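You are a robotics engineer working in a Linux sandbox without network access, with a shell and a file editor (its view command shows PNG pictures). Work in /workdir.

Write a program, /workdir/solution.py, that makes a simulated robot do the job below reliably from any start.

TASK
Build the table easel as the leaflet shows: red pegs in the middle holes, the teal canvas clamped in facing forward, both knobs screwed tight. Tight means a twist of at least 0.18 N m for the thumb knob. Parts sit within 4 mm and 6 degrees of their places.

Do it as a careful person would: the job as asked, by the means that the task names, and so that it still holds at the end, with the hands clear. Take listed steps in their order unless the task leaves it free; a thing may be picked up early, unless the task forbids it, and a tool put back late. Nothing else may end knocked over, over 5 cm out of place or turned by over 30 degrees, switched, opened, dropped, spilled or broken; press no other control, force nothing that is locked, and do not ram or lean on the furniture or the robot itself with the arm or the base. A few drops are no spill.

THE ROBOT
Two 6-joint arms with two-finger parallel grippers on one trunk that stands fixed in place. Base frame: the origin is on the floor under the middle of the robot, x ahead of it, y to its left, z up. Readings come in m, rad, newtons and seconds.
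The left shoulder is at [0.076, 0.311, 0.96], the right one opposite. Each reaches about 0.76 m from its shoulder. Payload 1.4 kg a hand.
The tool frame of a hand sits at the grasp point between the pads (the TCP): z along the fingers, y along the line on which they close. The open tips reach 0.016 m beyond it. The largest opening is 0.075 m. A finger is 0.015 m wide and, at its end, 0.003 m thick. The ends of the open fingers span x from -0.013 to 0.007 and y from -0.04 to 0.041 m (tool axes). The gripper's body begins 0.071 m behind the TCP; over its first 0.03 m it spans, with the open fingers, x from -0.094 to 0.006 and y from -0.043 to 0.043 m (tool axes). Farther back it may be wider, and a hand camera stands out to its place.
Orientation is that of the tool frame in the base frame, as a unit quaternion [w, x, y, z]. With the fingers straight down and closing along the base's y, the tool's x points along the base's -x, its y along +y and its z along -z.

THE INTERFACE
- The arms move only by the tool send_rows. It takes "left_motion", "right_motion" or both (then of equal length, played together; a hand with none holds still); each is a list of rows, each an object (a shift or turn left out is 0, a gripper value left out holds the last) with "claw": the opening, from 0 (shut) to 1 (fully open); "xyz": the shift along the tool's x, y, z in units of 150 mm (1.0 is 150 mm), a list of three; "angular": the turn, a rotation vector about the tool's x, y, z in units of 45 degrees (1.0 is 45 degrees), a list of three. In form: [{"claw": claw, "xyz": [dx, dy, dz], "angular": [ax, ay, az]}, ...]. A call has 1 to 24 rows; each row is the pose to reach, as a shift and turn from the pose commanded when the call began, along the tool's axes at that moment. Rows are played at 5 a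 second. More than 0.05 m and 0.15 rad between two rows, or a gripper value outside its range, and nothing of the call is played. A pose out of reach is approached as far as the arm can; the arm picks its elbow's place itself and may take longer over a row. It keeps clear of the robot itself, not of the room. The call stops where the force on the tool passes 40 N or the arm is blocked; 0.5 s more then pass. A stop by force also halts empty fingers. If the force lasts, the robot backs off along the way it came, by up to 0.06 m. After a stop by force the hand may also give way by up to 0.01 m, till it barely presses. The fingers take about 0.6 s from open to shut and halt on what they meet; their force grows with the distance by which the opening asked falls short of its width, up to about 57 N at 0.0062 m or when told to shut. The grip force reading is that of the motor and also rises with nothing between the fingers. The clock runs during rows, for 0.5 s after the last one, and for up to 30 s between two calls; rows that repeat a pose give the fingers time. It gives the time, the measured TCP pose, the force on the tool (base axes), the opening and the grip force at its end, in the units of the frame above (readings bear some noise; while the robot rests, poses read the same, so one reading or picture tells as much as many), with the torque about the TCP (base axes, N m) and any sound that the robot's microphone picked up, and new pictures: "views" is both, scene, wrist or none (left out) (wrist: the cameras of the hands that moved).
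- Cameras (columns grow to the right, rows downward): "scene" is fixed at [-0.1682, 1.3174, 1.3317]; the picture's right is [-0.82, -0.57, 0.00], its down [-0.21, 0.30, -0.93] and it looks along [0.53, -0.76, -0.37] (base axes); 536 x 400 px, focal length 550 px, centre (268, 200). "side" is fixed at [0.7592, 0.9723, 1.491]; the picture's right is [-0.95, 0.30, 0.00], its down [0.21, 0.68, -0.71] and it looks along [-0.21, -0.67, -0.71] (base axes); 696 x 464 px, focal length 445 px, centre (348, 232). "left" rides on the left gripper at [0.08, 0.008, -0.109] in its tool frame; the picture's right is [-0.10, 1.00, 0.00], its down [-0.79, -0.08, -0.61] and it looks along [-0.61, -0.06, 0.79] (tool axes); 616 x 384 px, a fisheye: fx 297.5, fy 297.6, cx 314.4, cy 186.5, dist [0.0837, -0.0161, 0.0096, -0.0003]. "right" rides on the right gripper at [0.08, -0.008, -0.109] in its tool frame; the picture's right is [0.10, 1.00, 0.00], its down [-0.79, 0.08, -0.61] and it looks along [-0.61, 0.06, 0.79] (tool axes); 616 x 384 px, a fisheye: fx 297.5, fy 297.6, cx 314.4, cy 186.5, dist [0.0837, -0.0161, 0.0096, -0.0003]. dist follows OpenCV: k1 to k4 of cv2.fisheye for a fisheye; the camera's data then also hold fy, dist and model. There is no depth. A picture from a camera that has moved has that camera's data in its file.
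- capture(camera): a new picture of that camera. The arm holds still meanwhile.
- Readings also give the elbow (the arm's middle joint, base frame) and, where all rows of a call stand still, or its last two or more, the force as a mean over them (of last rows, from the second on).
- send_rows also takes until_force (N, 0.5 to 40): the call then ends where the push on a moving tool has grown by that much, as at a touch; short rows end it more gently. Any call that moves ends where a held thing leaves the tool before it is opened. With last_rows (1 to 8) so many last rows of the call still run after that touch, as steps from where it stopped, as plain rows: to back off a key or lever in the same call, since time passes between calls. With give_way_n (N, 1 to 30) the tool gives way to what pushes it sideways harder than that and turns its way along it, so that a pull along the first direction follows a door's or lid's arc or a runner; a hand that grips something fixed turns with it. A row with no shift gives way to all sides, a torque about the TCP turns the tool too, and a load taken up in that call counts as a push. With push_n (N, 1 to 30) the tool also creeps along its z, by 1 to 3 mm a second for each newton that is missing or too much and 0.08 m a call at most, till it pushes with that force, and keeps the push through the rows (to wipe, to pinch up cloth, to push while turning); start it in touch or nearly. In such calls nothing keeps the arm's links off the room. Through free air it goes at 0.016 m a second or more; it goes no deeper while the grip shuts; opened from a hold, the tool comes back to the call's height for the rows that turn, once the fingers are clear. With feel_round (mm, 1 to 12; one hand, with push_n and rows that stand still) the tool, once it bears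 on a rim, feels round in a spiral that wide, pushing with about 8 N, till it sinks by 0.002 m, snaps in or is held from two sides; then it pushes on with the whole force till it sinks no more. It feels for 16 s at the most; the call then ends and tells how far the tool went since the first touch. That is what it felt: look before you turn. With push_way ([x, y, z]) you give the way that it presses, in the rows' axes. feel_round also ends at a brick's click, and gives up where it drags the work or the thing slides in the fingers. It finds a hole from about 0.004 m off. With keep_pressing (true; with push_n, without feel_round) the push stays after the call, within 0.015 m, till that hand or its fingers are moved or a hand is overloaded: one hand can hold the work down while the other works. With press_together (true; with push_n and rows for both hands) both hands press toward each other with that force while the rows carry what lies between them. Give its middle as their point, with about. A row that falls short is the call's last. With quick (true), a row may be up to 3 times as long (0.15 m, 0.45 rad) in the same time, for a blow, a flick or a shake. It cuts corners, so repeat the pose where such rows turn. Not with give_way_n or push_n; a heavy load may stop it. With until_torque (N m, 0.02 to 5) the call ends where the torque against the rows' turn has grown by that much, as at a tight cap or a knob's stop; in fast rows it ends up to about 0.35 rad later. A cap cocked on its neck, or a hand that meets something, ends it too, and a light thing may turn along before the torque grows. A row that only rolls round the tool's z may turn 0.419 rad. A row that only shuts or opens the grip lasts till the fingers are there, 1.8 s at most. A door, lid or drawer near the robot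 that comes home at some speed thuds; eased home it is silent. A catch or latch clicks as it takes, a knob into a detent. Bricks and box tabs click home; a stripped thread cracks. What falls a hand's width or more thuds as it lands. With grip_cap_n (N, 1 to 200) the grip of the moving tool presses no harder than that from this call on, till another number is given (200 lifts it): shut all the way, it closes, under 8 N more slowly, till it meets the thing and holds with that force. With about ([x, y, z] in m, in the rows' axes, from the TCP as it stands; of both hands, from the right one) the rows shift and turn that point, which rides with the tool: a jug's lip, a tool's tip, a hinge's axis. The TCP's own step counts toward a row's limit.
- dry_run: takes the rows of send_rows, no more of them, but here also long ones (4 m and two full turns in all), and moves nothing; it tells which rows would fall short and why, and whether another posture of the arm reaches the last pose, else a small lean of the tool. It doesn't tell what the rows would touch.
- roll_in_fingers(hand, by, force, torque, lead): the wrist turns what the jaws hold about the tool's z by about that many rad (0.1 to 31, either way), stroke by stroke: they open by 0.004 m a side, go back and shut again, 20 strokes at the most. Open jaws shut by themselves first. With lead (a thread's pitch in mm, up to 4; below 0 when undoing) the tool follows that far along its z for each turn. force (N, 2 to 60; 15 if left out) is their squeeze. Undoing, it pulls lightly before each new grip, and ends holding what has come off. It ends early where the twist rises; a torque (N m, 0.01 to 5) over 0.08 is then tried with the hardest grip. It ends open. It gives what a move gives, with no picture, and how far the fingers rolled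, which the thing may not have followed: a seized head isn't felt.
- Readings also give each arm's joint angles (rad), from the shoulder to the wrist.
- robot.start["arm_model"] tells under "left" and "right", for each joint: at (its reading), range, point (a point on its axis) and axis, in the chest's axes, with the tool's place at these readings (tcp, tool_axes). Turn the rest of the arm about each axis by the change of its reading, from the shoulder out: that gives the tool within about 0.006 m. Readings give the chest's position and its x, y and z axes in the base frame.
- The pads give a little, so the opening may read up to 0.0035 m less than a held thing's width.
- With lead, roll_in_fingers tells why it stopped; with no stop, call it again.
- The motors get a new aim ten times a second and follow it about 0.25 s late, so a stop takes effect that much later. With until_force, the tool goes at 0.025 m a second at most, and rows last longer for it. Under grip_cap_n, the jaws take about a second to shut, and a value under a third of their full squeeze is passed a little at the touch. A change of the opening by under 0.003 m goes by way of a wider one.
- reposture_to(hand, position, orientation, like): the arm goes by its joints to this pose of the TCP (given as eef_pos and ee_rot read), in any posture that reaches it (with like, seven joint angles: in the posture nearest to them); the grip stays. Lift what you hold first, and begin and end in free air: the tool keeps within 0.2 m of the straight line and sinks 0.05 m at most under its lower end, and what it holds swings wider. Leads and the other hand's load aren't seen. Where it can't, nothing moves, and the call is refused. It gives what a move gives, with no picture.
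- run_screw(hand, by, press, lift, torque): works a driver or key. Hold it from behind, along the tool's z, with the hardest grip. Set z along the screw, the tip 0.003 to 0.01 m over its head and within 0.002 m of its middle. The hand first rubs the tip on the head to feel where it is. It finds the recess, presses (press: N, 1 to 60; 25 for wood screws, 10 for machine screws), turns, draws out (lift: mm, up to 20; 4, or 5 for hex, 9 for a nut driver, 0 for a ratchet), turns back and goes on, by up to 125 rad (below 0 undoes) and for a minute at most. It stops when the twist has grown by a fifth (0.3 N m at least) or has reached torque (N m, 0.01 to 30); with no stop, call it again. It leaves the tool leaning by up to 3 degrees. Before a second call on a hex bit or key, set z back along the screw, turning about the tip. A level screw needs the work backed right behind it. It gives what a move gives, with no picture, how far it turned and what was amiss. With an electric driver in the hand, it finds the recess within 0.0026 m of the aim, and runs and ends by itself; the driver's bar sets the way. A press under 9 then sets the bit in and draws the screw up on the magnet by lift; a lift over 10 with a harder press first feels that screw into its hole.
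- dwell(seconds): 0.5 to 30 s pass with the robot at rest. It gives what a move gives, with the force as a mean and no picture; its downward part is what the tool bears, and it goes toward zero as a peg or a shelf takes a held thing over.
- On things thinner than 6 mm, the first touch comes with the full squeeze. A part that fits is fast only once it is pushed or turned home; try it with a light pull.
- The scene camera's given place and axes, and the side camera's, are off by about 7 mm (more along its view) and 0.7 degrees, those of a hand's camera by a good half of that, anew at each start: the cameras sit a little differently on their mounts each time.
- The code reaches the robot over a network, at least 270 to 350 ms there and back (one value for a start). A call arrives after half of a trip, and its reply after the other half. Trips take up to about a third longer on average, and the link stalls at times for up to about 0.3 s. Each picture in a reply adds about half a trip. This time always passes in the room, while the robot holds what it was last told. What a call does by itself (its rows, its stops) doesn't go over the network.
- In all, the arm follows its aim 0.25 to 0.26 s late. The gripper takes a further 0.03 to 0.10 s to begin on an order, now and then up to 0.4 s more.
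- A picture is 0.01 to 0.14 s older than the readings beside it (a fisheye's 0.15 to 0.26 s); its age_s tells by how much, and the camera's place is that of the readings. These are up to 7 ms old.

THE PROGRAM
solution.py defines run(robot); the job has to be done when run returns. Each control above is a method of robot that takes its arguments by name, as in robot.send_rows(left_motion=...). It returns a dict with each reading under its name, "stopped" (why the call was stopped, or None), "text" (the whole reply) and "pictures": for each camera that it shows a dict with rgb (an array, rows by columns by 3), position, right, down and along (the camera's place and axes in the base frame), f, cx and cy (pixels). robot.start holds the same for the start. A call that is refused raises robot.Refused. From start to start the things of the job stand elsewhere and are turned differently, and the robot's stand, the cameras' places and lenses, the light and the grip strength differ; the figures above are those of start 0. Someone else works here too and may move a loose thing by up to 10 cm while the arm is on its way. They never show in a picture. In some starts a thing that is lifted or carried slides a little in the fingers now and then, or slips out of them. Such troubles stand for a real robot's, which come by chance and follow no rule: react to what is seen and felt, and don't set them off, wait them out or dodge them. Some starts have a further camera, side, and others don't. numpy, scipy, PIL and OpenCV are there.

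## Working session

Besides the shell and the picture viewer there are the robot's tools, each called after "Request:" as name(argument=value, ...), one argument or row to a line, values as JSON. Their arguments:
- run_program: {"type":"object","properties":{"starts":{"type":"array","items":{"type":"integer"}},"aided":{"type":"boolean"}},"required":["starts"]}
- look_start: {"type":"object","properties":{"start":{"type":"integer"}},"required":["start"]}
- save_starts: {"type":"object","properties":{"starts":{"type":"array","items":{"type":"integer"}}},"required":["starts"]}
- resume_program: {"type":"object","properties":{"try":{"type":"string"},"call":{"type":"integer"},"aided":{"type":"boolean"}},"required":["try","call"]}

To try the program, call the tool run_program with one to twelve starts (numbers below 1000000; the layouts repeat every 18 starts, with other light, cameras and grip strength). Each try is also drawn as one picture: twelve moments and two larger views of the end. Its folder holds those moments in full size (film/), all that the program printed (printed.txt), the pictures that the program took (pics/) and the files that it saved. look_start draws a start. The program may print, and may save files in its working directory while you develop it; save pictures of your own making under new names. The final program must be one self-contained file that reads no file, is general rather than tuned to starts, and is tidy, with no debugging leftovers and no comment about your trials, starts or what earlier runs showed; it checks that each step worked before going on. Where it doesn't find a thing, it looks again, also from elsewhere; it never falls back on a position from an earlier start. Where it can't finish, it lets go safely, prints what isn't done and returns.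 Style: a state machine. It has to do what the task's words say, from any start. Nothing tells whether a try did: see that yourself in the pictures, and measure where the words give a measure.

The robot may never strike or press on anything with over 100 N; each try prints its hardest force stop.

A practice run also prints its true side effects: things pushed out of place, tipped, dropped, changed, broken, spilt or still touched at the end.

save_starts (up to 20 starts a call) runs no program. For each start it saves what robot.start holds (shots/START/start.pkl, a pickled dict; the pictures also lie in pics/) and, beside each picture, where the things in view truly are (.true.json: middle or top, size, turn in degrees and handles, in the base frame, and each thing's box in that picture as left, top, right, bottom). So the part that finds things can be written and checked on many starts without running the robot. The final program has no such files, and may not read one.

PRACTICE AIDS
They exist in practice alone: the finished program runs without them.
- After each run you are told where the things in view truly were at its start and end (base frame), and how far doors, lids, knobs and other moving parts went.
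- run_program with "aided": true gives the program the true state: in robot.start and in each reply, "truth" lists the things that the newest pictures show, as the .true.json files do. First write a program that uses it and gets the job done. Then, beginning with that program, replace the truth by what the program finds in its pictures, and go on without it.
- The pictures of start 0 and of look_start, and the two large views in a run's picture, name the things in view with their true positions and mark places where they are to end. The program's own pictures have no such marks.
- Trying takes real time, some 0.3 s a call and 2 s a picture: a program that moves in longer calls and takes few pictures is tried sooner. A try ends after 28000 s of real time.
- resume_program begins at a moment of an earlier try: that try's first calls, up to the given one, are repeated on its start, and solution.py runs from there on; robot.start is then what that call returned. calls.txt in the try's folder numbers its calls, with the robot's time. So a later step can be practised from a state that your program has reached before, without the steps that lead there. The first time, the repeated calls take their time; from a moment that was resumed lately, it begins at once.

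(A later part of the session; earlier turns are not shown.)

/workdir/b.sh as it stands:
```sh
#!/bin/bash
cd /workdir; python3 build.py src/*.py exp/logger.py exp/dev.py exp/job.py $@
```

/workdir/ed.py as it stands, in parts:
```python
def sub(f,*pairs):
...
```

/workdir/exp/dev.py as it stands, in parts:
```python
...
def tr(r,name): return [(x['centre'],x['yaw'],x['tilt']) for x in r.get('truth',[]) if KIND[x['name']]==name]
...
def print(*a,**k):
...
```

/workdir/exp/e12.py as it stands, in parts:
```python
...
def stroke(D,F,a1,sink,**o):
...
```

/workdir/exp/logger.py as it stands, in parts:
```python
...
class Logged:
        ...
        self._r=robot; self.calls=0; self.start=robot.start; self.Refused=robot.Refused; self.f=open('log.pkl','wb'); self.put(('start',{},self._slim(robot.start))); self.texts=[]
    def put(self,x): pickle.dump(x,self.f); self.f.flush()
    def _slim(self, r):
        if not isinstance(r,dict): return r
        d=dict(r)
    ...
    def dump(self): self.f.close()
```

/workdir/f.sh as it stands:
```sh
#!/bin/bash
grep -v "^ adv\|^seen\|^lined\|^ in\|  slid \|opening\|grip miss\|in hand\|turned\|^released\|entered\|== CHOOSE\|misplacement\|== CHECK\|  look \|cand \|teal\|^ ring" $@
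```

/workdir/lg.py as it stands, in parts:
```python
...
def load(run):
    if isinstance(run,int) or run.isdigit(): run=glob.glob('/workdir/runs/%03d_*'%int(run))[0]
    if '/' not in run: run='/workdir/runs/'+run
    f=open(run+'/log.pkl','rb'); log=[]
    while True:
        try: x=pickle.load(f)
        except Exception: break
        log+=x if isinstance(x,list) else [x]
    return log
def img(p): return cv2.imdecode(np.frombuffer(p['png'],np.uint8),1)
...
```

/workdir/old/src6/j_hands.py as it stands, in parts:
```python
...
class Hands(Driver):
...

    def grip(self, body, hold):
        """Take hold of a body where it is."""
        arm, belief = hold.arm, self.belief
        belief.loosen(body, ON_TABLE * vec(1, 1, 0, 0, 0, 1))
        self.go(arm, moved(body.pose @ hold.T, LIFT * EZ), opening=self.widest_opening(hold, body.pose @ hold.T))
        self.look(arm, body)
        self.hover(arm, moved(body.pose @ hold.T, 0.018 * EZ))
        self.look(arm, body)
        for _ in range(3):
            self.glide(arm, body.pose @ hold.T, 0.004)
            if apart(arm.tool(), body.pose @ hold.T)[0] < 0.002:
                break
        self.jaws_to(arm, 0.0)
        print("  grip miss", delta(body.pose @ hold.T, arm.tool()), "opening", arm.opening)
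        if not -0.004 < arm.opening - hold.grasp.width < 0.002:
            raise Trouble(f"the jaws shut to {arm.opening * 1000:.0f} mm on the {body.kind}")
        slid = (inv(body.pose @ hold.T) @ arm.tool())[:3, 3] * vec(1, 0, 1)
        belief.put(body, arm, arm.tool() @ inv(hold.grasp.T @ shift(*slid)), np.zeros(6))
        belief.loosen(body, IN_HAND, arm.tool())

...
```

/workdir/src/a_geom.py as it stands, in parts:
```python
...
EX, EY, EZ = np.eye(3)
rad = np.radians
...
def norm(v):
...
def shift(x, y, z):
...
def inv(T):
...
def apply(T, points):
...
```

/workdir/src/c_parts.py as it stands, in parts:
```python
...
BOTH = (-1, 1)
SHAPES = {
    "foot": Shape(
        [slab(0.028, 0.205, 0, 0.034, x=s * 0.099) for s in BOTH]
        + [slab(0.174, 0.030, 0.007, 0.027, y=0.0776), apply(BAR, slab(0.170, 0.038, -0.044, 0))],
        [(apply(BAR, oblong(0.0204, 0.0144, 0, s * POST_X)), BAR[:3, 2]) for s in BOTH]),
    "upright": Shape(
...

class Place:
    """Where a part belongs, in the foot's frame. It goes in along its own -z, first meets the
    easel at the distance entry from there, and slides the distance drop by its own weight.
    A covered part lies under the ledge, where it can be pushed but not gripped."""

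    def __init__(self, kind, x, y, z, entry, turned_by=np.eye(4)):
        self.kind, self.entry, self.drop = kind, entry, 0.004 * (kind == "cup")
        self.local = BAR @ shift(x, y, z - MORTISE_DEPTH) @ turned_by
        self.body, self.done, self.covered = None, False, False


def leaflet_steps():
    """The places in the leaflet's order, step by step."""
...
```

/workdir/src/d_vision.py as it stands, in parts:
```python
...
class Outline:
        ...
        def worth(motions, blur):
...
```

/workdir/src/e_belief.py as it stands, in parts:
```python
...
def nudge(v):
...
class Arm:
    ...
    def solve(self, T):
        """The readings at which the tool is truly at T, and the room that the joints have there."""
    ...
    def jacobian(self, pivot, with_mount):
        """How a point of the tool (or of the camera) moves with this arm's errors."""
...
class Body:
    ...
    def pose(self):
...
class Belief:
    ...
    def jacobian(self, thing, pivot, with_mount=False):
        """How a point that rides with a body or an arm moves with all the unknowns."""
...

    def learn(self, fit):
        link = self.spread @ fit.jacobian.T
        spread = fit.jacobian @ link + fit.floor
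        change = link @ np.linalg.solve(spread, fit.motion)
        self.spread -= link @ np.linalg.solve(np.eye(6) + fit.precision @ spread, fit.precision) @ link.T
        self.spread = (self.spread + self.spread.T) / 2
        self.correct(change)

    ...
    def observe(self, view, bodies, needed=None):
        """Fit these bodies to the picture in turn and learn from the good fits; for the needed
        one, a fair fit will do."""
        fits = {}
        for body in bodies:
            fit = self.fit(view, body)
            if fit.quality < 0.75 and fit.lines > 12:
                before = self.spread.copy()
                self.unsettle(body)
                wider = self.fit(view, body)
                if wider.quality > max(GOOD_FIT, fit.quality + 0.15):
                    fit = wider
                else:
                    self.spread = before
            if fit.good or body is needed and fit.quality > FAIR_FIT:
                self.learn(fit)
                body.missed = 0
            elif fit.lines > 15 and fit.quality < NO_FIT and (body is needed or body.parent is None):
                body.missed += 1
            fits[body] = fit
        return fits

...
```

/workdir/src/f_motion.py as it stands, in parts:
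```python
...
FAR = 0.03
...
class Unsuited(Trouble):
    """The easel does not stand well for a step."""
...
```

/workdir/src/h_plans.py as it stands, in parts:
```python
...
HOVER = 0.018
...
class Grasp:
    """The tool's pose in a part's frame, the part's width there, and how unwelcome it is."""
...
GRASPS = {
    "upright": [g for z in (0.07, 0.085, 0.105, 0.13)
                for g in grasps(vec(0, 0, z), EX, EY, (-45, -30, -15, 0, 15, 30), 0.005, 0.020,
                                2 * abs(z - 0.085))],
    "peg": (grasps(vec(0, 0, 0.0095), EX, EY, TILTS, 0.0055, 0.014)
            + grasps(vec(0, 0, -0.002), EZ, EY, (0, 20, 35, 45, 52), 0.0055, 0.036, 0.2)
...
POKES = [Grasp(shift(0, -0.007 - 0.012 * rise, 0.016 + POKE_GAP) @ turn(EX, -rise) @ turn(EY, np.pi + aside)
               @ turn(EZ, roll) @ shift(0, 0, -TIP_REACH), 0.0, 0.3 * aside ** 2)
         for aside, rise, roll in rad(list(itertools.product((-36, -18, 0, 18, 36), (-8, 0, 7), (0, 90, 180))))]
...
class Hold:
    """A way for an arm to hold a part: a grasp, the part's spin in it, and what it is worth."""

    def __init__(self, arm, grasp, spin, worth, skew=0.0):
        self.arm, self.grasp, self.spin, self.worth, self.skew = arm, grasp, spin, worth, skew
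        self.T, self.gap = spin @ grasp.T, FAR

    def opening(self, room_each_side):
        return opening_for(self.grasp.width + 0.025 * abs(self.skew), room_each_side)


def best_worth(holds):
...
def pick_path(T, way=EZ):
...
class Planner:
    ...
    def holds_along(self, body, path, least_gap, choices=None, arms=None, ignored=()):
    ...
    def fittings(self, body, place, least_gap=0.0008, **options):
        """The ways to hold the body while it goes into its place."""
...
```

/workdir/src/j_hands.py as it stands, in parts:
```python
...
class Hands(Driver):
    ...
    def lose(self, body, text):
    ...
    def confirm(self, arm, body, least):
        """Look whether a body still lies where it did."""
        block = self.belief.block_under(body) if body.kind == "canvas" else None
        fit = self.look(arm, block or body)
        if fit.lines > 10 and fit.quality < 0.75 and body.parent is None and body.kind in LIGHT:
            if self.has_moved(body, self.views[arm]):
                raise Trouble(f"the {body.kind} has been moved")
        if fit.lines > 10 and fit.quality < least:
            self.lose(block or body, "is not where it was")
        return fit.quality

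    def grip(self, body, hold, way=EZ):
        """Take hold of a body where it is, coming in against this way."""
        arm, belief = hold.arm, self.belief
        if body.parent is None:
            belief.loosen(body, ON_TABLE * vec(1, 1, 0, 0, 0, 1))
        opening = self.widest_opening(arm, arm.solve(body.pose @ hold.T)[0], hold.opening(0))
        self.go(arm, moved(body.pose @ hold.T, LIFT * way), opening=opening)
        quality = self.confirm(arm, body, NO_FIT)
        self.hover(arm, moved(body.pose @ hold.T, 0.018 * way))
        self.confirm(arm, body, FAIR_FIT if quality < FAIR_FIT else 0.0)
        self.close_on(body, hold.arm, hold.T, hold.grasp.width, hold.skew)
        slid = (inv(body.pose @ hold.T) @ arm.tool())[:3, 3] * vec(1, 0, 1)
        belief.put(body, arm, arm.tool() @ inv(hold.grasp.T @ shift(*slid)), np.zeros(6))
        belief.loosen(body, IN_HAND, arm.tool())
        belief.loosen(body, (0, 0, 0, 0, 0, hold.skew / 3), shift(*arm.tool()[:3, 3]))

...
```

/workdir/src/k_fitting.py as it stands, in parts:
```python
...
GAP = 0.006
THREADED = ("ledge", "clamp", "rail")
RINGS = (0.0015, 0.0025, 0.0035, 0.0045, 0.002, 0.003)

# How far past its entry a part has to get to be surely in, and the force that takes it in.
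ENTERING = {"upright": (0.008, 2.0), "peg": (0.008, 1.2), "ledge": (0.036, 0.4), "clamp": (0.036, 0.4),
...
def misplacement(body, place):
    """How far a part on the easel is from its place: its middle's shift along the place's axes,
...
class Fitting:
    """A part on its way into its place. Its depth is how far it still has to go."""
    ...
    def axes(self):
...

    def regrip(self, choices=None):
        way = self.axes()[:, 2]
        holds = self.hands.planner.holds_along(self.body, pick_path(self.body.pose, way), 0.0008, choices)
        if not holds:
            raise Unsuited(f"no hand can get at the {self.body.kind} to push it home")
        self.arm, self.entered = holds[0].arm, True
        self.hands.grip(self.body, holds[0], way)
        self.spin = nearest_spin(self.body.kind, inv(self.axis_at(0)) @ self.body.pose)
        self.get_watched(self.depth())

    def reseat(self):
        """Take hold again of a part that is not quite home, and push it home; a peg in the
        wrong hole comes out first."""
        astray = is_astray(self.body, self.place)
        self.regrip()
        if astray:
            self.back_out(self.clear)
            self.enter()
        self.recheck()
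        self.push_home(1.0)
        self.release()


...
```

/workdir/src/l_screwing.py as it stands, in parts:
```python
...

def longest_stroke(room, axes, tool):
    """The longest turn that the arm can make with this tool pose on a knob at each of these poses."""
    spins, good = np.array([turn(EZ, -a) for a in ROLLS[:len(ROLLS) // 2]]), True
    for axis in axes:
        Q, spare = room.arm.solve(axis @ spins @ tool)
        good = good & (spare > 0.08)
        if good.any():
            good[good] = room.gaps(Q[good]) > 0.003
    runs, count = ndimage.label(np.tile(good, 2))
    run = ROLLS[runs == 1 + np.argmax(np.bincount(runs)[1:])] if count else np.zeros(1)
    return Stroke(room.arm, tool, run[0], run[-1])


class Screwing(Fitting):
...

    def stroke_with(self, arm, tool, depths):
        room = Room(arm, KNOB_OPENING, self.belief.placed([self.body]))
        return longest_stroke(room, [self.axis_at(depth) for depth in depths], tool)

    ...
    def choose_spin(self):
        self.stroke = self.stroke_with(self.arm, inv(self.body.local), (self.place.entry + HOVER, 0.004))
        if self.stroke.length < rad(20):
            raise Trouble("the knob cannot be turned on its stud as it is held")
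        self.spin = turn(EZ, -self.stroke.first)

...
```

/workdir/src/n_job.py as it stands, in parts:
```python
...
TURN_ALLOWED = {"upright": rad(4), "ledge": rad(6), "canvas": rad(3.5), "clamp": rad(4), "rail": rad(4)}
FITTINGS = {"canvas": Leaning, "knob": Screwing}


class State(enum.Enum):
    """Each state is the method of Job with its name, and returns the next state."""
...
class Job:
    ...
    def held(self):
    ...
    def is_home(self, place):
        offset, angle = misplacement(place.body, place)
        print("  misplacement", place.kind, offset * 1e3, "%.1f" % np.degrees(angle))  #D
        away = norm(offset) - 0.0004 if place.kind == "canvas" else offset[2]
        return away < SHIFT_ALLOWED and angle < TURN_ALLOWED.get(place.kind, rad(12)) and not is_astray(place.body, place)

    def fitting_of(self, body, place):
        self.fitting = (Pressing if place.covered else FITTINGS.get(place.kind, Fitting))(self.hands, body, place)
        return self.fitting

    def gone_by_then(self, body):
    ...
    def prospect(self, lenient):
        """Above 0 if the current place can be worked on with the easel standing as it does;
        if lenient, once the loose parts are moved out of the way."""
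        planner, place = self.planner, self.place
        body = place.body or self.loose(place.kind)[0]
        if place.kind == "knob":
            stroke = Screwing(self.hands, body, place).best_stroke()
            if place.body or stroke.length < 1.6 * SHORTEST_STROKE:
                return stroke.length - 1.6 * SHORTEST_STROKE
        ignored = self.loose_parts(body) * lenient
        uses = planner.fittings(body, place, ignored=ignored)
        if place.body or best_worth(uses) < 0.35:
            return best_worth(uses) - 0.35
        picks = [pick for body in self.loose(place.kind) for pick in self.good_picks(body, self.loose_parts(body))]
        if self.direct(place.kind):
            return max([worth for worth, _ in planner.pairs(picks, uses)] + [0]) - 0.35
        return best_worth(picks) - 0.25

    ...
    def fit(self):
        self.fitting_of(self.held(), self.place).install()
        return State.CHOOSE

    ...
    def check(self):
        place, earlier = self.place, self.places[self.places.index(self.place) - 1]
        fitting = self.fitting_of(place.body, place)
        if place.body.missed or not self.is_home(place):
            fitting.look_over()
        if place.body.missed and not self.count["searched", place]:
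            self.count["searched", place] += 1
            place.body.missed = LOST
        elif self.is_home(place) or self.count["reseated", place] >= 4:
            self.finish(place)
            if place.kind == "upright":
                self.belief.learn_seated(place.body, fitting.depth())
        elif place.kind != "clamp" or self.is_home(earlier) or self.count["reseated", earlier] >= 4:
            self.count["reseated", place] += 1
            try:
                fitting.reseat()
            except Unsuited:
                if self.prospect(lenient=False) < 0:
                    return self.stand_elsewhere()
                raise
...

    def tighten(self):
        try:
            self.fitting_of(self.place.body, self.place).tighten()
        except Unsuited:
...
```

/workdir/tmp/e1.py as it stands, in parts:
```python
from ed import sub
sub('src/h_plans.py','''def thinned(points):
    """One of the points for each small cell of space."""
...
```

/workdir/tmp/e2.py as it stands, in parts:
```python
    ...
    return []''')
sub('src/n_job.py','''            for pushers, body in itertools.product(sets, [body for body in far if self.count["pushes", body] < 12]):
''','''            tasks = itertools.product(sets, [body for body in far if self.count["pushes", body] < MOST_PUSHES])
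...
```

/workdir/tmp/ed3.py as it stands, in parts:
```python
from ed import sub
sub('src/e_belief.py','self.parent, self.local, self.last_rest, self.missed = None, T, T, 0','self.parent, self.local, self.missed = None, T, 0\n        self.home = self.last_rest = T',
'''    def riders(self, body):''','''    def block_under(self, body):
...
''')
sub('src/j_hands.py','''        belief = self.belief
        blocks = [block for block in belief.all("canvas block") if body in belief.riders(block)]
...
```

```bash
cd /workdir && sed -n '/FETCH knob 8/,/call 572/p' runs/023_start140/log.txt | cut -c1-170 | head -48; sed -n '/call 600/,$p' runs/023_start140/log.txt | ./f.sh | cut -c1-150 | head -24; sed -n '112,117p;568,571p' runs/023_start140/calls.txt; grep -n -A14 "^def joint_room" src/a_geom.py; grep -n "JOINT_LOW =\|JOINT_HIGH =" src/*.py; sed -n '/call 115 /,/call 16[0-9] /p' runs/023_start140/log.txt | cut -c1-170 | head -24;
```

```text
== FETCH knob 8 call 533 t 1326 cpu 276
  fetch knob 0.98 False
  take knob 1.35 left 9 skew 0 
  look l 537 peg 0.97/78 cup 0.74/25 cup 0.71/16 kno 0.55/43
   cand knob 0.69 0.53 43 [ 414.1 -116.8  740.0] 0.0
  look l 539 peg 0.94/65 cup 0.75/12 cup 0.64/11 kno 0.61/44
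   cand knob 0.52 0.09 45 [ 402.1 -100.5  740.0] 0.0
   cand knob 0.52 0.08 46 [ 402.1 -100.5  740.0] -20.0
   cand knob 0.52 0.09 47 [ 402.1 -100.5  740.0] -10.0
   cand knob 0.52 0.09 47 [ 402.1 -100.5  740.0] 10.0
   cand knob 0.52 0.10 46 [ 402.1 -100.5  740.0] 20.0
  grip miss [  -0.3   -0.2   -1.1    0.0   -0.1    0.1]
  opening 26.6
  look l 544 peg 0.98/60 cup 0.75/25 cup 0.66/16 kno 0.80/27
  in hand change [  -1.2   -0.2   -0.2   -0.3    1.5    0.0]
== FIT knob 8 call 544 t 1355 cpu 279
  look l 547 lea 0.64/103 upr 0.64/16 rai 0.74/42 kno 0.91/29
  look r 550 upr 0.40/34 upr 0.43/62 cla 0.31/85 rai 0.37/94 kno 0.31/23
  look l 552 lea 0.65/105 upr 0.64/21 cla 0.67/6 rai 0.77/49 kno 0.90/28
  look r 553 upr 0.35/36 upr 0.45/63 cla 0.31/88 rai 0.39/94 kno 0.20/18
lined [  -1.2   -0.4    7.8   -0.6   -0.5    0.0] bias [   2.1    2.5   -0.9    1.8   -0.1   -2.1]
 in [   1.1   -0.7    9.5   -0.1   -0.7    0.1]
 adv 5.5 [   0.4    0.6   10.1   -0.2   -0.5    0.1]
 adv 6.1 [   1.8   -0.5    9.7   -0.2   -0.9    0.3]
 ring 1.5 [  -0.9   -2.6   10.5   -0.7   -0.9   -0.1]
 ring 2.5 [  -3.3   -1.7   10.8   -1.1   -0.3   -0.4]
 ring 3.5 [  -2.7    0.0   10.0   -0.7   -0.6   -0.4]
 ring 4.5 [  -4.9    0.5   11.6   -0.5    0.1   -0.5]
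 ring 2.0 [  -3.0   -1.2   10.4   -0.4   -0.4   -0.2]
 ring 3.0 [  -2.1   -2.0   10.4   -0.6   -0.6   -0.3]
  look r 565 foo 0.84/81 led 0.95/51 upr 0.86/60 upr 0.77/67 can 0.94/27 cla 0.81/80 rai 0.94/73 kno 0.90/22
  look l 567 lea 0.23/98 upr 0.24/18 rai 0.70/63 kno 0.75/29
  look r 568 foo 0.86/78 led 0.97/52 upr 0.83/64 upr 0.71/75 can 0.97/23 cla 0.82/80 rai 0.91/75 kno 0.03/18
lined [   2.1    1.1    9.4    2.4   -4.7    1.8] bias [  13.5   41.8  -80.6   56.7  -42.3   -4.0]
Trouble while trying to put the held part into its place: stopped in row 3 (left hand): the force on the tool passed its limit at 40 N (the readings are from after the st
   at send:1202 < play:1226 < glide:1287 < hover:1291 < line_up:2548 < enter:2604 < install:2810 < fit:3534
== RECOVER knob 8 call 570 t 1420 cpu 285
Trouble while trying to get the hands free after a trouble: stopped in row 6 (left hand): the force on the tool passed its limit at 40 N (the readings are from after the 
   at send:1202 < play:1226 < glide:1287 < back_out:2618 < recover:3602
== RECOVER knob 8 call 572 t 1423 cpu 285
== FETCH knob 8 call 583 t 1453 cpu 290
  fetch knob 0.97 False
  take knob 1.34 left 9 skew 0 
  look l 585 can 0.94/110 peg 0.97/24 cup 0.85/20 kno 0.58/46
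   cand knob 0.83 0.53 46 [ 597.0    4.4  740.0] 0.0
  look l 587 can 0.95/106 peg 0.91/19 cup 0.75/20 kno 0.55/46 kno 0.86/16
   cand knob 0.70 0.52 46 [ 600.7    0.1  740.0] 0.0
  moved? knob (np.float64(25.691009913552122), np.float64(46.08)) (np.float64(25.336292073093507), np.float64(46.08)) [ 600.7    0.1  740.0]
== RECOVER knob 8 call 600 t 1492 cpu 294
== PUT_DOWN knob 8 call 601 t 1496 cpu 295
== FETCH knob 8 call 611 t 1524 cpu 299
  fetch knob 0.97 False
  take knob 1.31 left 11 skew 0 
== FIT knob 8 call 620 t 1542 cpu 302
== TIGHTEN knob 8 call 642 t 1590 cpu 307
  stroke left [ 156.0  246.0   52.0]
== SWEEP knob 9 call 827 t 2036 cpu 314
  far []
== FETCH knob 9 call 827 t 2036 cpu 314
  fetch knob 0.98 False
  take knob 1.37 left 7 skew 0 
== FIT knob 9 call 836 t 2055 cpu 316
== ARRANGE canvas 5 call 861 t 2109 cpu 324
   way 9 [ 486.2  153.9] 112 0 []
   way 7 [ 471.2  153.9] -108 0 []
   way 11 [ 486.2  153.9] 92 0 []
   way 7 [ 501.2  183.9] -108 0 []
   way 11 [ 441.2  153.9] 92 0 []
   way 9 [ 441.2  153.9] -88 2 []
  slide left 50 9 of 9
  easel at [  -1.7   -3.4    0.1   -0.1    0.0   -0.6]
Trouble while trying to see whether the part is home, and push it home if not: no hand can get at the canvas to push it home
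112 334.5 s send_rows
113 334.8 s capture
114 336.6 s send_rows
115 337.6 s reposture_to
116 340.6 s send_rows
117 347.7 s send_rows
568 1416.9 s capture
569 1418.8 s send_rows
570 1419.8 s reposture_to
571 1421.7 s send_rows
162:def joint_room(q, bend):
163-    """How far the joints keep from their limits. A nearly stretched arm is hard to steer, so the
164-    elbow's bend counts for less."""
165-    return np.minimum(np.minimum(q - JOINT_LOW, JOINT_HIGH - q).min(-1), 0.55 * bend - 0.037)
src/a_geom.py:105:JOINT_LOW = vec(-2.58, -1.535, 0.30, -1.535, -1.535, -2.059)
src/a_geom.py:106:JOINT_HIGH = vec(2.58, 2.059, 3.054, 1.535, 1.535, 2.059)
== RECOVER upright 0 call 115 t 338 cpu 105
== FIT upright 0 call 116 t 341 cpu 105
Trouble while trying to put the held part into its place: the upright cannot go into its place as it is held
   at choose_spin:2535 < approach:2540 < install:2655 < fit:3534
== RECOVER upright 0 call 116 t 341 cpu 105
== CHOOSE upright 0 call 116 t 341 cpu 105
== PUT_DOWN upright 0 call 116 t 341 cpu 105
  look l 120 foo 0.79/98 lea 0.58/130 led 0.96/75 upr 0.81/42 upr 0.92/70 can 0.81/13 can 0.81/64
  look l 126 foo 0.77/117 lea 0.58/139 led 0.98/77 upr 0.83/45 upr 0.99/68 can 0.88/15 can 0.81/57
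== CHOOSE upright 0 call 126 t 368 cpu 109
== FETCH upright 0 call 126 t 368 cpu 109
  fetch upright 0.92 False
  take upright 1.30 left 14 skew 0 
  look l 128 foo 0.80/119 lea 0.74/118 led 0.98/86 upr 0.77/80 upr 0.98/83 can 0.93/16 can 0.83/45
  look l 130 foo 0.69/110 lea 0.76/107 led 0.99/78 upr 0.80/86 upr 0.99/90 can 0.84/8 can 0.81/38
  grip miss [  -0.4   -0.5   -1.0    0.0   -0.0    0.3]
  opening 19.1
  look l 134 foo 0.84/121 lea 0.79/103 led 0.99/83 upr 0.78/88 upr 0.97/78 can 0.82/20 can 0.79/51
  in hand change [   0.3   -1.8    0.4   -0.5   -0.2   -0.1]
== FIT upright 1 call 134 t 382 cpu 110
  look l 137 foo 0.88/126 lea 0.93/35 upr 0.95/62 can 0.95/65 can 0.85/71 cla 0.76/68
  look r 140 foo 0.83/167 lea 0.38/47 upr 0.75/15 upr 0.97/115 can 0.94/18 can 0.67/52 cla 0.96/25
  look l 142 foo 0.88/138 lea 0.88/35 upr 0.97/60 can 0.95/67 can 0.86/77 cla 0.65/35
  look r 143 foo 0.81/164 lea 0.37/41 upr 0.72/16 upr 0.98/116 can 0.86/18 can 0.59/52 cla 0.90/25
```

```bash
cd /workdir && grep -B16 -A3 "ledge stays" runs/023_start135/log.txt | cut -c1-170 | head -30; echo; grep -B12 -A1 "upright stays" runs/023_start134/log.txt | cut -c1-170 | grep -v "look"; grep -B12 "call 107 " runs/023_start140/log.txt | grep "take\|fetch"; grep "misplacement canvas" runs/023_start140/log.txt | tail -4;  grep "misplacement canvas" runs/023_start133/log.txt | tail -2; cat runs/023_start133/printed.txt | cut -c1-150
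```

```text
  grip miss [  -1.6    0.4    0.9   -0.2   -0.3    0.2]
  opening 57.6
  look l 297 foo 0.67/70 lea 0.68/85 led 0.88/186 upr 1.00/96 upr 1.00/14
  in hand change [  -0.4    0.2   -0.1    0.1    0.7    0.1]
== FIT ledge 4 call 297 t 721 cpu 151
  look l 299 lea 0.84/133 led 0.84/183 upr 0.94/49
  look r 302 foo 0.95/20 lea 0.76/113 led 0.96/169 upr 0.91/116 upr 0.83/48 peg 0.29/5
  look l 304 foo 0.10/12 lea 0.82/129 led 0.84/183 upr 0.64/39
  look r 305 lea 0.74/109 led 0.94/169 upr 0.92/115 upr 0.87/45 peg 0.16/6
lined [  -2.9    1.4    3.3   -0.1    0.3    0.9] bias [   1.3    0.3   -2.0   -2.2   -2.5   -1.9]
  look l 307 foo 0.16/12 lea 0.84/134 led 0.85/183 upr 0.44/48
  look r 308 foo 0.97/21 lea 0.75/115 led 0.94/169 upr 0.92/116 upr 0.87/46 peg 0.19/5
lined [  -0.8   -2.7    3.6    0.1    0.3   -0.7] bias [   1.3    1.7   -4.9   -1.1   -2.8   -1.7]
  look l 310 foo 0.13/11 lea 0.83/131 led 0.84/183 upr 0.62/46
  look r 311 lea 0.74/109 led 0.94/166 upr 0.91/116 upr 0.09/33
lined [  18.8   -2.0    6.3    0.1    1.6   -7.7] bias [   2.2    0.7   -3.5   -1.6   -3.3   -1.9]
Trouble while trying to put the held part into its place: the ledge stays 22 mm beside its way in
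   at line_up:2556 < enter:2604 < install:2656 < fit:3534
== RECOVER ledge 4 call 311 t 749 cpu 155
== FIT ledge 4 call 312 t 753 cpu 155

== FIT upright 0 call 34 t 95 cpu 47
lined [  -5.3   -1.9    7.6    0.3    2.5   -9.7] bias [   0.8    0.8    1.7   -4.3    0.2    0.1]
lined [   5.3    5.1    4.1    0.2   -2.3   11.5] bias [  -0.8    0.6    3.6   -7.5    0.7    1.2]
lined [  -6.5   -3.8    8.1   -0.3    2.0   -9.8] bias [   0.4    0.7    1.5   -4.4   -0.1    1.0]
Trouble while trying to put the held part into its place: the upright stays 8 mm beside its way in
   at line_up:2556 < enter:2604 < install:2656 < fit:3534
  misplacement canvas [  -1.8    1.0   -0.8] 0.5
  misplacement canvas [  -1.8    1.0   -0.8] 0.5
  misplacement canvas [  -1.9    1.0   -1.0] 0.5
  misplacement canvas [  -1.9    1.0   -1.0] 0.5
  misplacement canvas [   1.3    0.0  -10.6] 0.8
  misplacement canvas [   1.3    0.0  -10.6] 0.8
T500 clamp Unsuited: no hand can get at the clamp to push it home
T510 clamp Trouble: the clamp is not where it was
T527 canvas Unsuited: no hand can get at the canvas to push it home
T532 canvas Unsuited: no hand can get at the canvas to push it home
T536 canvas Unsuited: no hand can get at the canvas to push it home
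T540 canvas Unsuited: no hand can get at the canvas to push it home
end: t 2915 done 12 of 12 cpu 363 rss 327
```

```bash
cd /workdir && sed -n '/FIT canvas/,/call 54[0-9] /p' runs/023_start133/log.txt | grep -v "^ adv\|   way\|slid \|^== CHOOSE\|   at \|cand \|on easel [a-z]\|grip miss\|opening" | uniq | cut -c1-175 | head -90
```

```text
== FIT canvas 5 call 416 t 1072 cpu 200
  look r 419 lea 0.53/72 upr 0.92/57 can 0.79/47
  look l 421 foo 0.81/50 lea 0.67/42 led 0.72/118 upr 0.87/24 upr 0.77/32 can 0.82/45 can 0.93/129 peg 1.00/4
  look r 423 lea 0.53/48 upr 0.95/40 upr 1.00/34
  look l 424 foo 0.81/49 lea 0.68/42 led 0.70/121 upr 0.77/18 upr 0.70/32 can 0.81/44 can 0.88/137 peg 0.99/4
lined [   1.1   -3.3    8.6   -0.3    0.1   -0.2] bias [  -0.4    3.1    2.4   -4.2   -0.6    2.3]
  look r 426 lea 0.40/53 upr 0.90/32 can 0.87/47
  look l 427 foo 0.82/49 lea 0.67/42 led 0.74/99 upr 0.65/11 upr 0.79/33 can 0.82/44 can 0.85/134 peg 0.89/4
lined [   2.8    1.7    1.0    0.6   -0.2    0.1] bias [  -1.8    1.3    0.3   -4.6    1.2    2.5]
  look r 429 lea 0.54/52 upr 0.85/35 can 0.87/47
  look l 430 foo 0.81/49 lea 0.67/42 led 0.68/120 upr 0.70/12 upr 0.76/33 can 0.82/44 can 0.88/135 peg 0.89/4
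lined [  -1.2    2.0    3.4   -0.1   -0.0   -0.2] bias [  -1.2    0.4   -2.0   -1.7    0.8    2.4]
  look r 432 lea 0.58/55 upr 0.91/40 upr 0.88/23 can 0.82/47
  look l 433 foo 0.81/52 lea 0.67/42 led 0.73/96 upr 0.72/9 upr 0.81/37 can 0.79/44 can 0.83/82 peg 1.00/4
seen [  -0.1   -1.8    1.4    0.1    0.1    0.8] [([0.543, 0.219, 0.902], -174.0, 13)]
  look r 437 lea 0.33/42 upr 0.77/83 can 0.77/32
  look l 438 foo 0.81/49 lea 0.67/42 led 0.72/97 upr 0.74/9 upr 0.85/35 can 0.83/44 can 0.79/83 peg 0.89/4
released [  -0.3   -0.5   -0.2   -1.0   -0.2    0.7] [([0.543, 0.218, 0.899], -174.0, 14)] [([0.544, 0.21, 0.769], -175.0, 0)]
== CHECK canvas 5 call 438 t 1120 cpu 208
  misplacement canvas [  -0.4   -0.1   -0.2] 2.6
== SWEEP clamp 6 call 438 t 1120 cpu 208
  far []
  misplacement canvas [  -0.4   -0.1   -0.2] 2.6
== FETCH clamp 6 call 438 t 1120 cpu 208
  fetch clamp 0.94 False
  take clamp 0.96 left 63 skew 0 [ 448.0  536.1  740.0]
  look l 442 foo 0.88/102 lea 0.42/13 led 0.98/24 upr 0.99/5 upr 0.93/24 cla 1.00/165 rai 0.98/75 kno 0.66/33 kno 0.87/25
  look l 444 foo 0.82/102 lea 0.63/17 led 0.72/13 upr 0.76/12 cla 0.99/183 rai 0.91/73 peg 0.97/41 kno 0.61/39 kno 0.86/36
  look l 450 foo 0.86/116 lea 0.62/14 led 0.96/21 upr 1.00/6 upr 0.88/15 cla 0.95/165 rai 0.97/84 kno 0.59/36 kno 0.89/38
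  in hand change [   0.4   -0.1    0.8   -0.5   -0.2   -0.1]
  look l 453 cla 0.79/166
  look l 459 cla 0.92/193
  misplacement canvas [  -0.3    0.1   -0.3] 2.5
== FETCH clamp 6 call 459 t 1179 cpu 216
  fetch clamp 0.94 False
  take clamp 1.16 left 94 skew 0 
  look l 462 foo 0.70/68 lea 0.75/96 led 0.96/16 cla 0.93/155
  look l 464 foo 0.81/59 lea 0.82/86 cla 0.89/147
  look l 468 foo 0.64/60 lea 0.68/89 led 0.94/23 cla 0.81/123
  in hand change [  -0.3   -0.1    0.2   -0.3   -0.3    0.1]
== FIT clamp 6 call 468 t 1200 cpu 217
  look l 471 foo 0.95/16 lea 0.77/123 led 0.92/16 upr 0.50/27 upr 0.98/9 can 0.83/46 cla 0.86/122
  look r 474 foo 0.93/124 lea 0.72/50 led 0.84/49 upr 0.67/46 upr 0.76/67 can 1.00/17 can 0.92/49 cla 0.58/117
  look l 476 foo 0.88/21 lea 0.76/120 led 0.88/16 upr 0.65/28 can 0.88/36 cla 0.85/121
  look r 477 foo 0.93/124 lea 0.74/49 led 0.88/50 upr 0.67/44 upr 0.78/65 can 1.00/17 can 0.93/50 cla 0.61/115
lined [  -0.4   -0.2    3.7   -0.1   -0.2    0.1] bias [   0.2   -2.6    0.4    0.2   -1.2   -0.2]
 in [   1.3    2.9   73.7    0.0   -0.3   -0.3]
  look l 483 foo 0.75/39 lea 0.76/120 led 0.91/14 upr 0.57/42 upr 0.20/14 can 0.95/46 cla 0.83/103
  look r 484 foo 0.92/131 lea 0.76/48 led 0.90/50 upr 0.75/17 upr 0.71/49 can 1.00/15 cla 0.60/97
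seen [   0.9   -0.1   39.4    0.0   -0.2   -0.1] [([0.543, 0.19, 0.991], -175.0, 12)]
  entered clamp 0 [   1.1   -0.4]
  look l 492 foo 0.85/50 lea 0.76/124 led 0.73/15 upr 0.89/48 upr 0.76/19 can 0.97/47 cla 0.82/60 rai 0.95/36
  look r 493 foo 0.92/131 lea 0.82/46 led 0.92/50 upr 0.85/8 upr 0.73/60 can 1.00/15 can 0.80/13 cla 0.77/70
seen [   0.5    0.4   -1.0   -2.6    1.5   -0.7] [([0.544, 0.198, 0.953], -175.0, 12)]
  look l 497 foo 0.85/58 lea 0.74/113 led 0.72/33 upr 0.89/35 upr 1.00/10 can 0.99/72 cla 0.84/51 rai 0.94/42
  look r 498 foo 0.93/124 lea 0.81/46 led 0.92/51 upr 0.84/16 upr 0.73/61 can 1.00/15 can 0.79/12 cla 0.88/75
released [   2.7    8.1    3.0   -1.1   -0.0   -0.2] [([0.545, 0.198, 0.951], -175.0, 14)] [([0.544, 0.21, 0.769], -175.0, 0)]
  misplacement canvas [  -0.7   -0.2   -0.4] 2.0
== CHECK clamp 6 call 498 t 1266 cpu 223
  misplacement clamp [   2.2    9.2    3.3] 1.1
  look r 500 foo 0.89/72 led 0.88/52 upr 0.78/61 upr 0.74/74 can 0.84/30 cla 0.74/113
  misplacement clamp [  -0.0   27.6   -3.3] 6.8
  misplacement canvas [  -0.7   -0.2   -0.5] 2.0
Trouble while trying to see whether the part is home, and push it home if not: no hand can get at the clamp to push it home
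== RECOVER clamp 6 call 500 t 1284 cpu 236
  misplacement canvas [  -0.7   -0.2   -0.5] 2.0
== CHECK clamp 6 call 502 t 1289 cpu 237
  misplacement clamp [  -0.0   27.6   -3.3] 6.8
  look l 504 foo 0.82/98 led 0.80/15 upr 0.74/60 upr 0.85/56 can 0.83/63 can 0.99/12 cla 0.15/60 rai 0.97/74
  look r 506 foo 0.94/85 lea 0.68/22 led 0.78/57 upr 0.69/40 upr 0.72/59 cla 0.69/101
  misplacement clamp [   3.2   29.0   14.1] 3.8
  misplacement canvas [  -0.6   -0.4   -0.4] 2.0
  look l 510 lea 0.62/78 upr 0.14/47 upr 0.54/33 can 0.91/31 cla 0.06/108
Trouble while trying to see whether the part is home, and push it home if not: the clamp is not where it was
== RECOVER clamp 6 call 510 t 1313 cpu 241
== SEARCH clamp 6 call 510 t 1313 cpu 241
  look l 512 foo 0.91/110 lea 0.72/62 led 0.88/104 upr 0.57/66 upr 0.51/30 can 0.66/68 cla 0.06/78
  look l 515 foo 0.57/67 lea 0.71/86 led 0.88/95 upr 0.45/19 upr 0.47/63 can 0.65/100 cla 0.08/67
  look l 518 foo 0.91/82 lea 0.61/8 led 0.82/11 upr 0.86/18 cla 0.03/75 rai 0.98/39
  look l 520 foo 0.89/73 lea 0.78/88 led 0.91/82 upr 0.01/9 can 0.81/45
  look r 523 foo 0.90/127 lea 0.48/128 led 0.90/50 upr 0.87/13 upr 0.71/46 can 0.80/28 cla 0.07/100 rai 0.95/29
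  search clamp True [ 542.2  198.2  947.2] on easel [([0.545, 0.198, 0.951], -175.0, 14)]
  misplacement canvas [  -0.8   -0.0   -9.3] 3.1
== CHECK canvas 5 call 523 t 1360 cpu 251
  misplacement canvas [  -0.8   -0.0   -9.3] 3.1
  look l 525 foo 0.70/88 led 0.85/82 upr 0.65/39 upr 0.62/33 can 0.60/45 cla 0.87/56
  look r 527 foo 0.86/41 lea 0.40/62 led 0.79/101 upr 0.86/26 can 0.87/45 cla 0.76/22
  misplacement canvas [  -0.5    0.1   -8.9] 2.0
Trouble while trying to see whether the part is home, and push it home if not: no hand can get at the canvas to push it home
== RECOVER canvas 5 call 527 t 1376 cpu 255
```

```bash
cd /workdir && export OMP_NUM_THREADS=1 OPENBLAS_NUM_THREADS=1 && sed -n 62,110p src/c_parts.py && grep -n "ON_EASEL\|^GOOD_FIT\|NO_FIT =\|FAIR_FIT," src/*.py | head
```

```text
    easel at the distance entry from there, and slides the distance drop by its own weight.
    A covered part lies under the ledge, where it can be pushed but not gripped."""

    def __init__(self, kind, x, y, z, entry, turned_by=np.eye(4)):
        self.kind, self.entry, self.drop = kind, entry, 0.004 * (kind == "cup")
        self.local = BAR @ shift(x, y, z - MORTISE_DEPTH) @ turned_by
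        self.body, self.done, self.covered = None, False, False


def leaflet_steps():
    """The places in the leaflet's order, step by step."""
    shelf = MIDDLE_HOLE + 0.021
    return [[Place("upright", s * POST_X, 0, 0, MORTISE_DEPTH) for s in BOTH],
            [Place("peg", s * POST_X, -0.007, MIDDLE_HOLE, 0.020, ON_SIDE) for s in BOTH],
            [Place("ledge", 0, -0.014, shelf - 0.014, STUD_END - shelf + 0.014)],
            [Place("canvas", 0, -0.016, shelf, 0.006)],
            [Place("clamp", 0, -0.009, shelf + 0.098, STUD_END - shelf - 0.098)],
            [Place("rail", 0, 0, POST_LENGTH, STUD_END - POST_LENGTH)],
            [Place("knob", s * POST_X, 0, POST_LENGTH + 0.012, STUD_END - POST_LENGTH - 0.012)
             for s in BOTH],
            [Place("cup", s * CUP_X, -0.015, shelf - 0.014, 0.014) for s in BOTH]]


# A finger by its cross-sections: level along the tool's z, thickness, back edge.
FINGER_LEVELS = ((0.0154, 0.0024, -0.0067), (-0.0117, 0.0073, -0.0266),
                 (-0.0494, 0.023, -0.084), (-0.063, 0.0231, -0.098))
FINGER_FRONT, FULL_OPENING = 0.006, 0.0749


def finger_shape(side):
    a, b, c, d = (np.array([(x, y, z) for x in (FINGER_FRONT, back) for y in (0, side * thick)])
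                  for z, thick, back in FINGER_LEVELS)
    return Shape([np.vstack([a, b]), np.vstack([b, c, d])], crease=np.pi)


FINGERS = {side: finger_shape(side) for side in BOTH}
PALM = Shape([box(-0.094, 0.007, -0.045, 0.045, -0.105, -0.067),
              turned((0.033, -0.20), (0.033, -0.105))[::2] + vec(-0.044, 0, 0)])
CAMERA = Shape([np.vstack([box(0.076, 0.088, -0.024, 0.024, -0.142, -0.093),
                           box(0.065, 0.103, -0.024, 0.024, -0.128, -0.109)]),
                box(-0.02, 0.07, -0.014, 0.014, -0.132, -0.110)])
TRUNK = Shape([box(-0.12, 0.155, -0.40, 0.40, 0.80, 0.95)])


@functools.cache
def jaws(opening):
    """Both fingers as one shape, at an opening in whole millimetres."""
    return Shape([solid.corners + s * opening / 2000 * EY
                  for s in BOTH for solid in FINGERS[s].solids], crease=np.pi)
src/d_vision.py:186:GOOD_FIT, FAIR_FIT, NO_FIT = 0.62, 0.47, 0.27
src/ga_finding.py:7:ON_EASEL = vec(0.002, 0.002, 0.003, 0.02, 0.02, 0.015)
src/ga_finding.py:134:    seat, best = belief.foot.pose @ place.local, (FAIR_FIT, None)
src/ga_finding.py:137:        evidence, lines = support(belief, views, place.kind, T, ON_EASEL)
src/ga_finding.py:168:        belief.put(body, belief.foot, T, ON_EASEL)
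src/k_fitting.py:110:        self.belief.loosen(self.body, ON_EASEL, self.body.pose)
```

```bash
cd /workdir && export OMP_NUM_THREADS=1 OPENBLAS_NUM_THREADS=1 && cat > tmp/e3.py <<'E'
from ed import sub
sub('src/c_parts.py','''# A finger by its cross''','''SEATS = {step[0].kind: step[0].local for step in leaflet_steps()}


def overlap(kind, T):
    """How far a part at this pose on the foot would be sunk into the parts that bear or guide it."""
    middle = SHAPES[kind].middle
    x, y, z = apply(inv(SEATS[kind]) @ T, middle) - middle
    return max(-z, np.hypot(x, y) * (kind in THREADED))


# A finger by its cross''','''class Place:''','''THREADED = ("ledge", "clamp", "rail")


class Place:''')
sub('src/k_fitting.py','''THREADED = ("ledge", "clamp", "rail")
''','','''    def regrip(self, choices=None):
        way = self.axes()[:, 2]
        holds = self.hands.planner.holds_along(self.body, pick_path(self.body.pose, way), 0.0008, choices)
        if not holds:
            raise Unsuited(f"no hand can get at the {self.body.kind} to push it home")
        self.arm, self.entered = holds[0].arm, True
        self.hands.grip(self.body, holds[0], way)
''','''    def holds_from(self, way, choices=None, ignored=()):
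        holds = self.hands.planner.holds_along(self.body, pick_path(self.body.pose, way), 0.0008, choices, ignored=ignored)
        for hold in holds:
            hold.way = way
        return holds

    def holds_in_place(self, ignored=()):
        """The ways, best first, to get at the part where it sits on the easel."""
        return self.holds_from(self.axes()[:, 2], ignored=ignored)

    def best_hold(self):
        for hold in self.holds_in_place():
            return hold
        raise Unsuited(f"no hand can get at the {self.body.kind} to push it home")

    def regrip(self):
        hold = self.best_hold()
        self.arm, self.entered = hold.arm, True
        self.hands.grip(self.body, hold)
''','''    def reseat(self):
        hands, holds = self.hands, self.hands.planner.fittings(self.body, self.place)
        if not holds:
            raise Unsuited("no hand can get at the peg to push it home")
        arm, tool = holds[0].arm, holds[0].T
        print("  poke", arm.hand, POKES.index(holds[0].grasp), "%.2f %.1f" % (holds[0].worth, holds[0].gap * 1e3), tr(hands.robot.last, "peg"))  #D
''','''    def holds_in_place(self, ignored=()):
        return self.hands.planner.fittings(self.body, self.place, ignored=ignored)

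    def reseat(self):
        hands, hold = self.hands, self.best_hold()
        arm, tool = hold.arm, hold.T
        print("  poke", arm.hand, POKES.index(hold.grasp), "%.2f %.1f" % (hold.worth, hold.gap * 1e3), tr(hands.robot.last, "peg"))  #D
''','''    def reseat(self):
        """Take the canvas by a strip that stands out beside an upright, and stand it anew."""
        aside = misplacement(self.body, self.place)[0][0]
        self.regrip([Grasp(shift(-aside * (aside * g.T[0, 3] < 0), 0, 0) @ g.T, g.width, g.cost - aside * g.T[0, 3] * 300)
                     for g in GRASPS["canvas"]])
''','''    def holds_in_place(self, ignored=()):
        """The hand comes from the side, to a strip that stands out beside an upright."""
        aside, holds = misplacement(self.body, self.place)[0][0], []
        for side in BOTH:
            inset = min(aside * side, 0)
            choices = [Grasp(shift(-side * inset, 0, 0) @ g.T, g.width, g.cost - 40 * inset)
                       for g in GRASPS["canvas"] if g.T[0, 3] * side > 0]
            holds += self.holds_from(side * self.body.pose[:3, 0], choices, ignored)
        return sorted(holds, key=lambda hold: -hold.worth)

    def reseat(self):
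        """Take hold of the canvas again and stand it anew."""
        self.regrip()
''')
sub('src/h_plans.py','''    """A way for an arm to hold a part: a grasp, the part's spin in it, and what it is worth."""''',
'''    """A way for an arm to hold a part: a grasp, the part's spin in it, and what it is worth.
    The hand comes in against its way."""''','self.T, self.gap = spin @ grasp.T, FAR','self.T, self.gap, self.way = spin @ grasp.T, FAR, EZ')
sub('src/j_hands.py','''    def grip(self, body, hold, way=EZ):
        """Take hold of a body where it is, coming in against this way."""
        arm, belief = hold.arm, self.belief
''','''    def grip(self, body, hold):
        """Take hold of a body where it is."""
        arm, way, belief = hold.arm, hold.way, self.belief
''','''        if fit.lines > 10 and fit.quality < least:
            self.lose(block''','''        if fit.lines > (30 if block else 10) and fit.quality < least:
            self.lose(block''')
sub('src/e_belief.py','''    def learn(self, fit):
        link = self.spread @ fit.jacobian.T
        spread = fit.jacobian @ link + fit.floor
        change = link @ np.linalg.solve(spread, fit.motion)
''','''    def learn(self, fit, body=None):
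        """Take a fit into the belief, unless it would sink this part of the easel into the others."""
        link = self.spread @ fit.jacobian.T
        spread = fit.jacobian @ link + fit.floor
        change = link @ np.linalg.solve(spread, fit.motion)
        if body and isinstance(body.parent, Body):
            before, after = (overlap(body.kind, T) for T in (body.local, body.local @ nudge(change[body.slots])))
            if after > max(before, 0.005):
                print("  refused fit", body.kind, "%.1f" % (after * 1e3))  #D
                return
''','''                self.learn(fit)
                body.missed = 0''','''                self.learn(fit, body)
                body.missed = 0''')
sub('src/l_screwing.py','def longest_stroke(room, axes, tool):','def longest_stroke(room, axes, tool, least_spare):','(spare > 0.08)','(spare > least_spare)',
'def stroke_with(self, arm, tool, depths):','def stroke_with(self, arm, tool, depths, least_spare=0.08):','for depth in depths], tool)','for depth in depths], tool, least_spare)',
'''        self.stroke = self.stroke_with(self.arm, inv(self.body.local), (self.place.entry + HOVER, 0.004))
''','''        for spare in (0.28, 0.18, 0.08):
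            self.stroke = self.stroke_with(self.arm, inv(self.body.local), (self.place.entry + HOVER, 0.004), spare)
            if self.stroke.length > rad(55):
                break
''')
sub('src/n_job.py','''away = norm(offset) - 0.0004 if''','''away = norm(np.maximum(offset, (-1, -1, 0))) - 0.0004 if''',
'''        uses = planner.fittings(body, place, ignored=ignored)
        if place.body or best_worth(uses) < 0.35:
''','''        if place.body:
            return best_worth(fitting_of(self.hands, body, place).holds_in_place(ignored)) - 0.2
        uses = planner.fittings(body, place, ignored=ignored)
        if best_worth(uses) < 0.35:
''','''    def fitting_of(self, body, place):
        self.fitting = (Pressing if place.covered else FITTINGS.get(place.kind, Fitting))(self.hands, body, place)
        return self.fitting
''','''    def work_on(self, body):
        self.fitting = fitting_of(self.hands, body, self.place)
        return self.fitting
''','self.fitting_of(self.held(), self.place)','self.work_on(self.held())','self.fitting_of(place.body, place)','self.work_on(place.body)','self.fitting_of(self.place.body, self.place)','self.work_on(self.place.body)',
'''FITTINGS = {"canvas": Leaning, "knob": Screwing}

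''','''

def fitting_of(hands, body, place):
    manner = Pressing if place.covered else {"canvas": Leaning, "knob": Screwing}.get(place.kind, Fitting)
    return manner(hands, body, place)

''')
sub('exp/logger.py',"def put(self,x): pickle.dump(x,self.f); self.f.flush()","""def put(self,x):
        pickle.dump(x,self.f); self.f.flush()
        if self.f.tell()>35e6: self.f.close(); self.f=open('log_%04d.pkl'%self.calls,'wb')""")
sub('lg.py',"""    f=open(run+'/log.pkl','rb'); log=[]
    while True:
        try: x=pickle.load(f)
        except Exception: break
        log+=x if isinstance(x,list) else [x]
""","""    log=[]
    for name in sorted(glob.glob(run+'/log*.pkl')):
        f=open(name,'rb')
        while True:
            try: x=pickle.load(f)
            except Exception: break
            log+=x if isinstance(x,list) else [x]
""")
E
PYTHONPATH=/workdir python3 tmp/e3.py
cat > exp/pegtest.py <<'E'
_init=Job.__init__
def _i(self,robot):
    _init(self,robot)
    self.steps=self.steps[:3]; self.places=sum(self.steps,[])
    for p in self.places:
        if p.kind=='peg': p.drop=0.007
Job.__init__=_i
_home=Job.is_home
Job.is_home=lambda self,p: _home(self,p) or (p.kind=='peg' and not p.covered)
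_fin=Job.finish
def _f(self,place):
    _fin(self,place)
    if place.kind=='ledge' and not self.count['cov']:
        self.count['cov']=1
        for peg in (p for p in self.places if p.kind == "peg" and p.body):
            peg.done, peg.covered, peg.body.missed, peg.drop = False, True, 1, 0
Job.finish=_f
Job.out_of_reach=lambda self:[]
_rest=Fitting.resting
def _r(self):
    d,self.place.drop=self.place.drop,0; r=_rest(self); self.place.drop=d; return r
Fitting.resting=_r
_T0=_time.time()
STOP=lambda job,state: state is State.INSPECT or _time.time()-_T0>1100 or sum(v for k,v in job.count.items() if k[0]=='troubles')>6
E
./b.sh exp/pegtest.py; (PYTHONPATH=$PYTHONPATH:/workdir timeout 500 python3 dry.py 1 > tmp/o1.txt 2>&1 &  PYTHONPATH=$PYTHONPATH:/workdir timeout 500 python3 dry.py 3 > tmp/o2.txt 2>&1; wait); cat tmp/o1.txt tmp/o2.txt | cut -c1-300
```

```text
built 3922 lines
1 cpu 64 robot 1590 push 0 slide 4 clear 0 take 17 troubles 0 Not done: peg, peg
3 cpu 53 robot 1426 push 0 slide 2 clear 0 take 14 troubles 0 Not done: peg, peg
```

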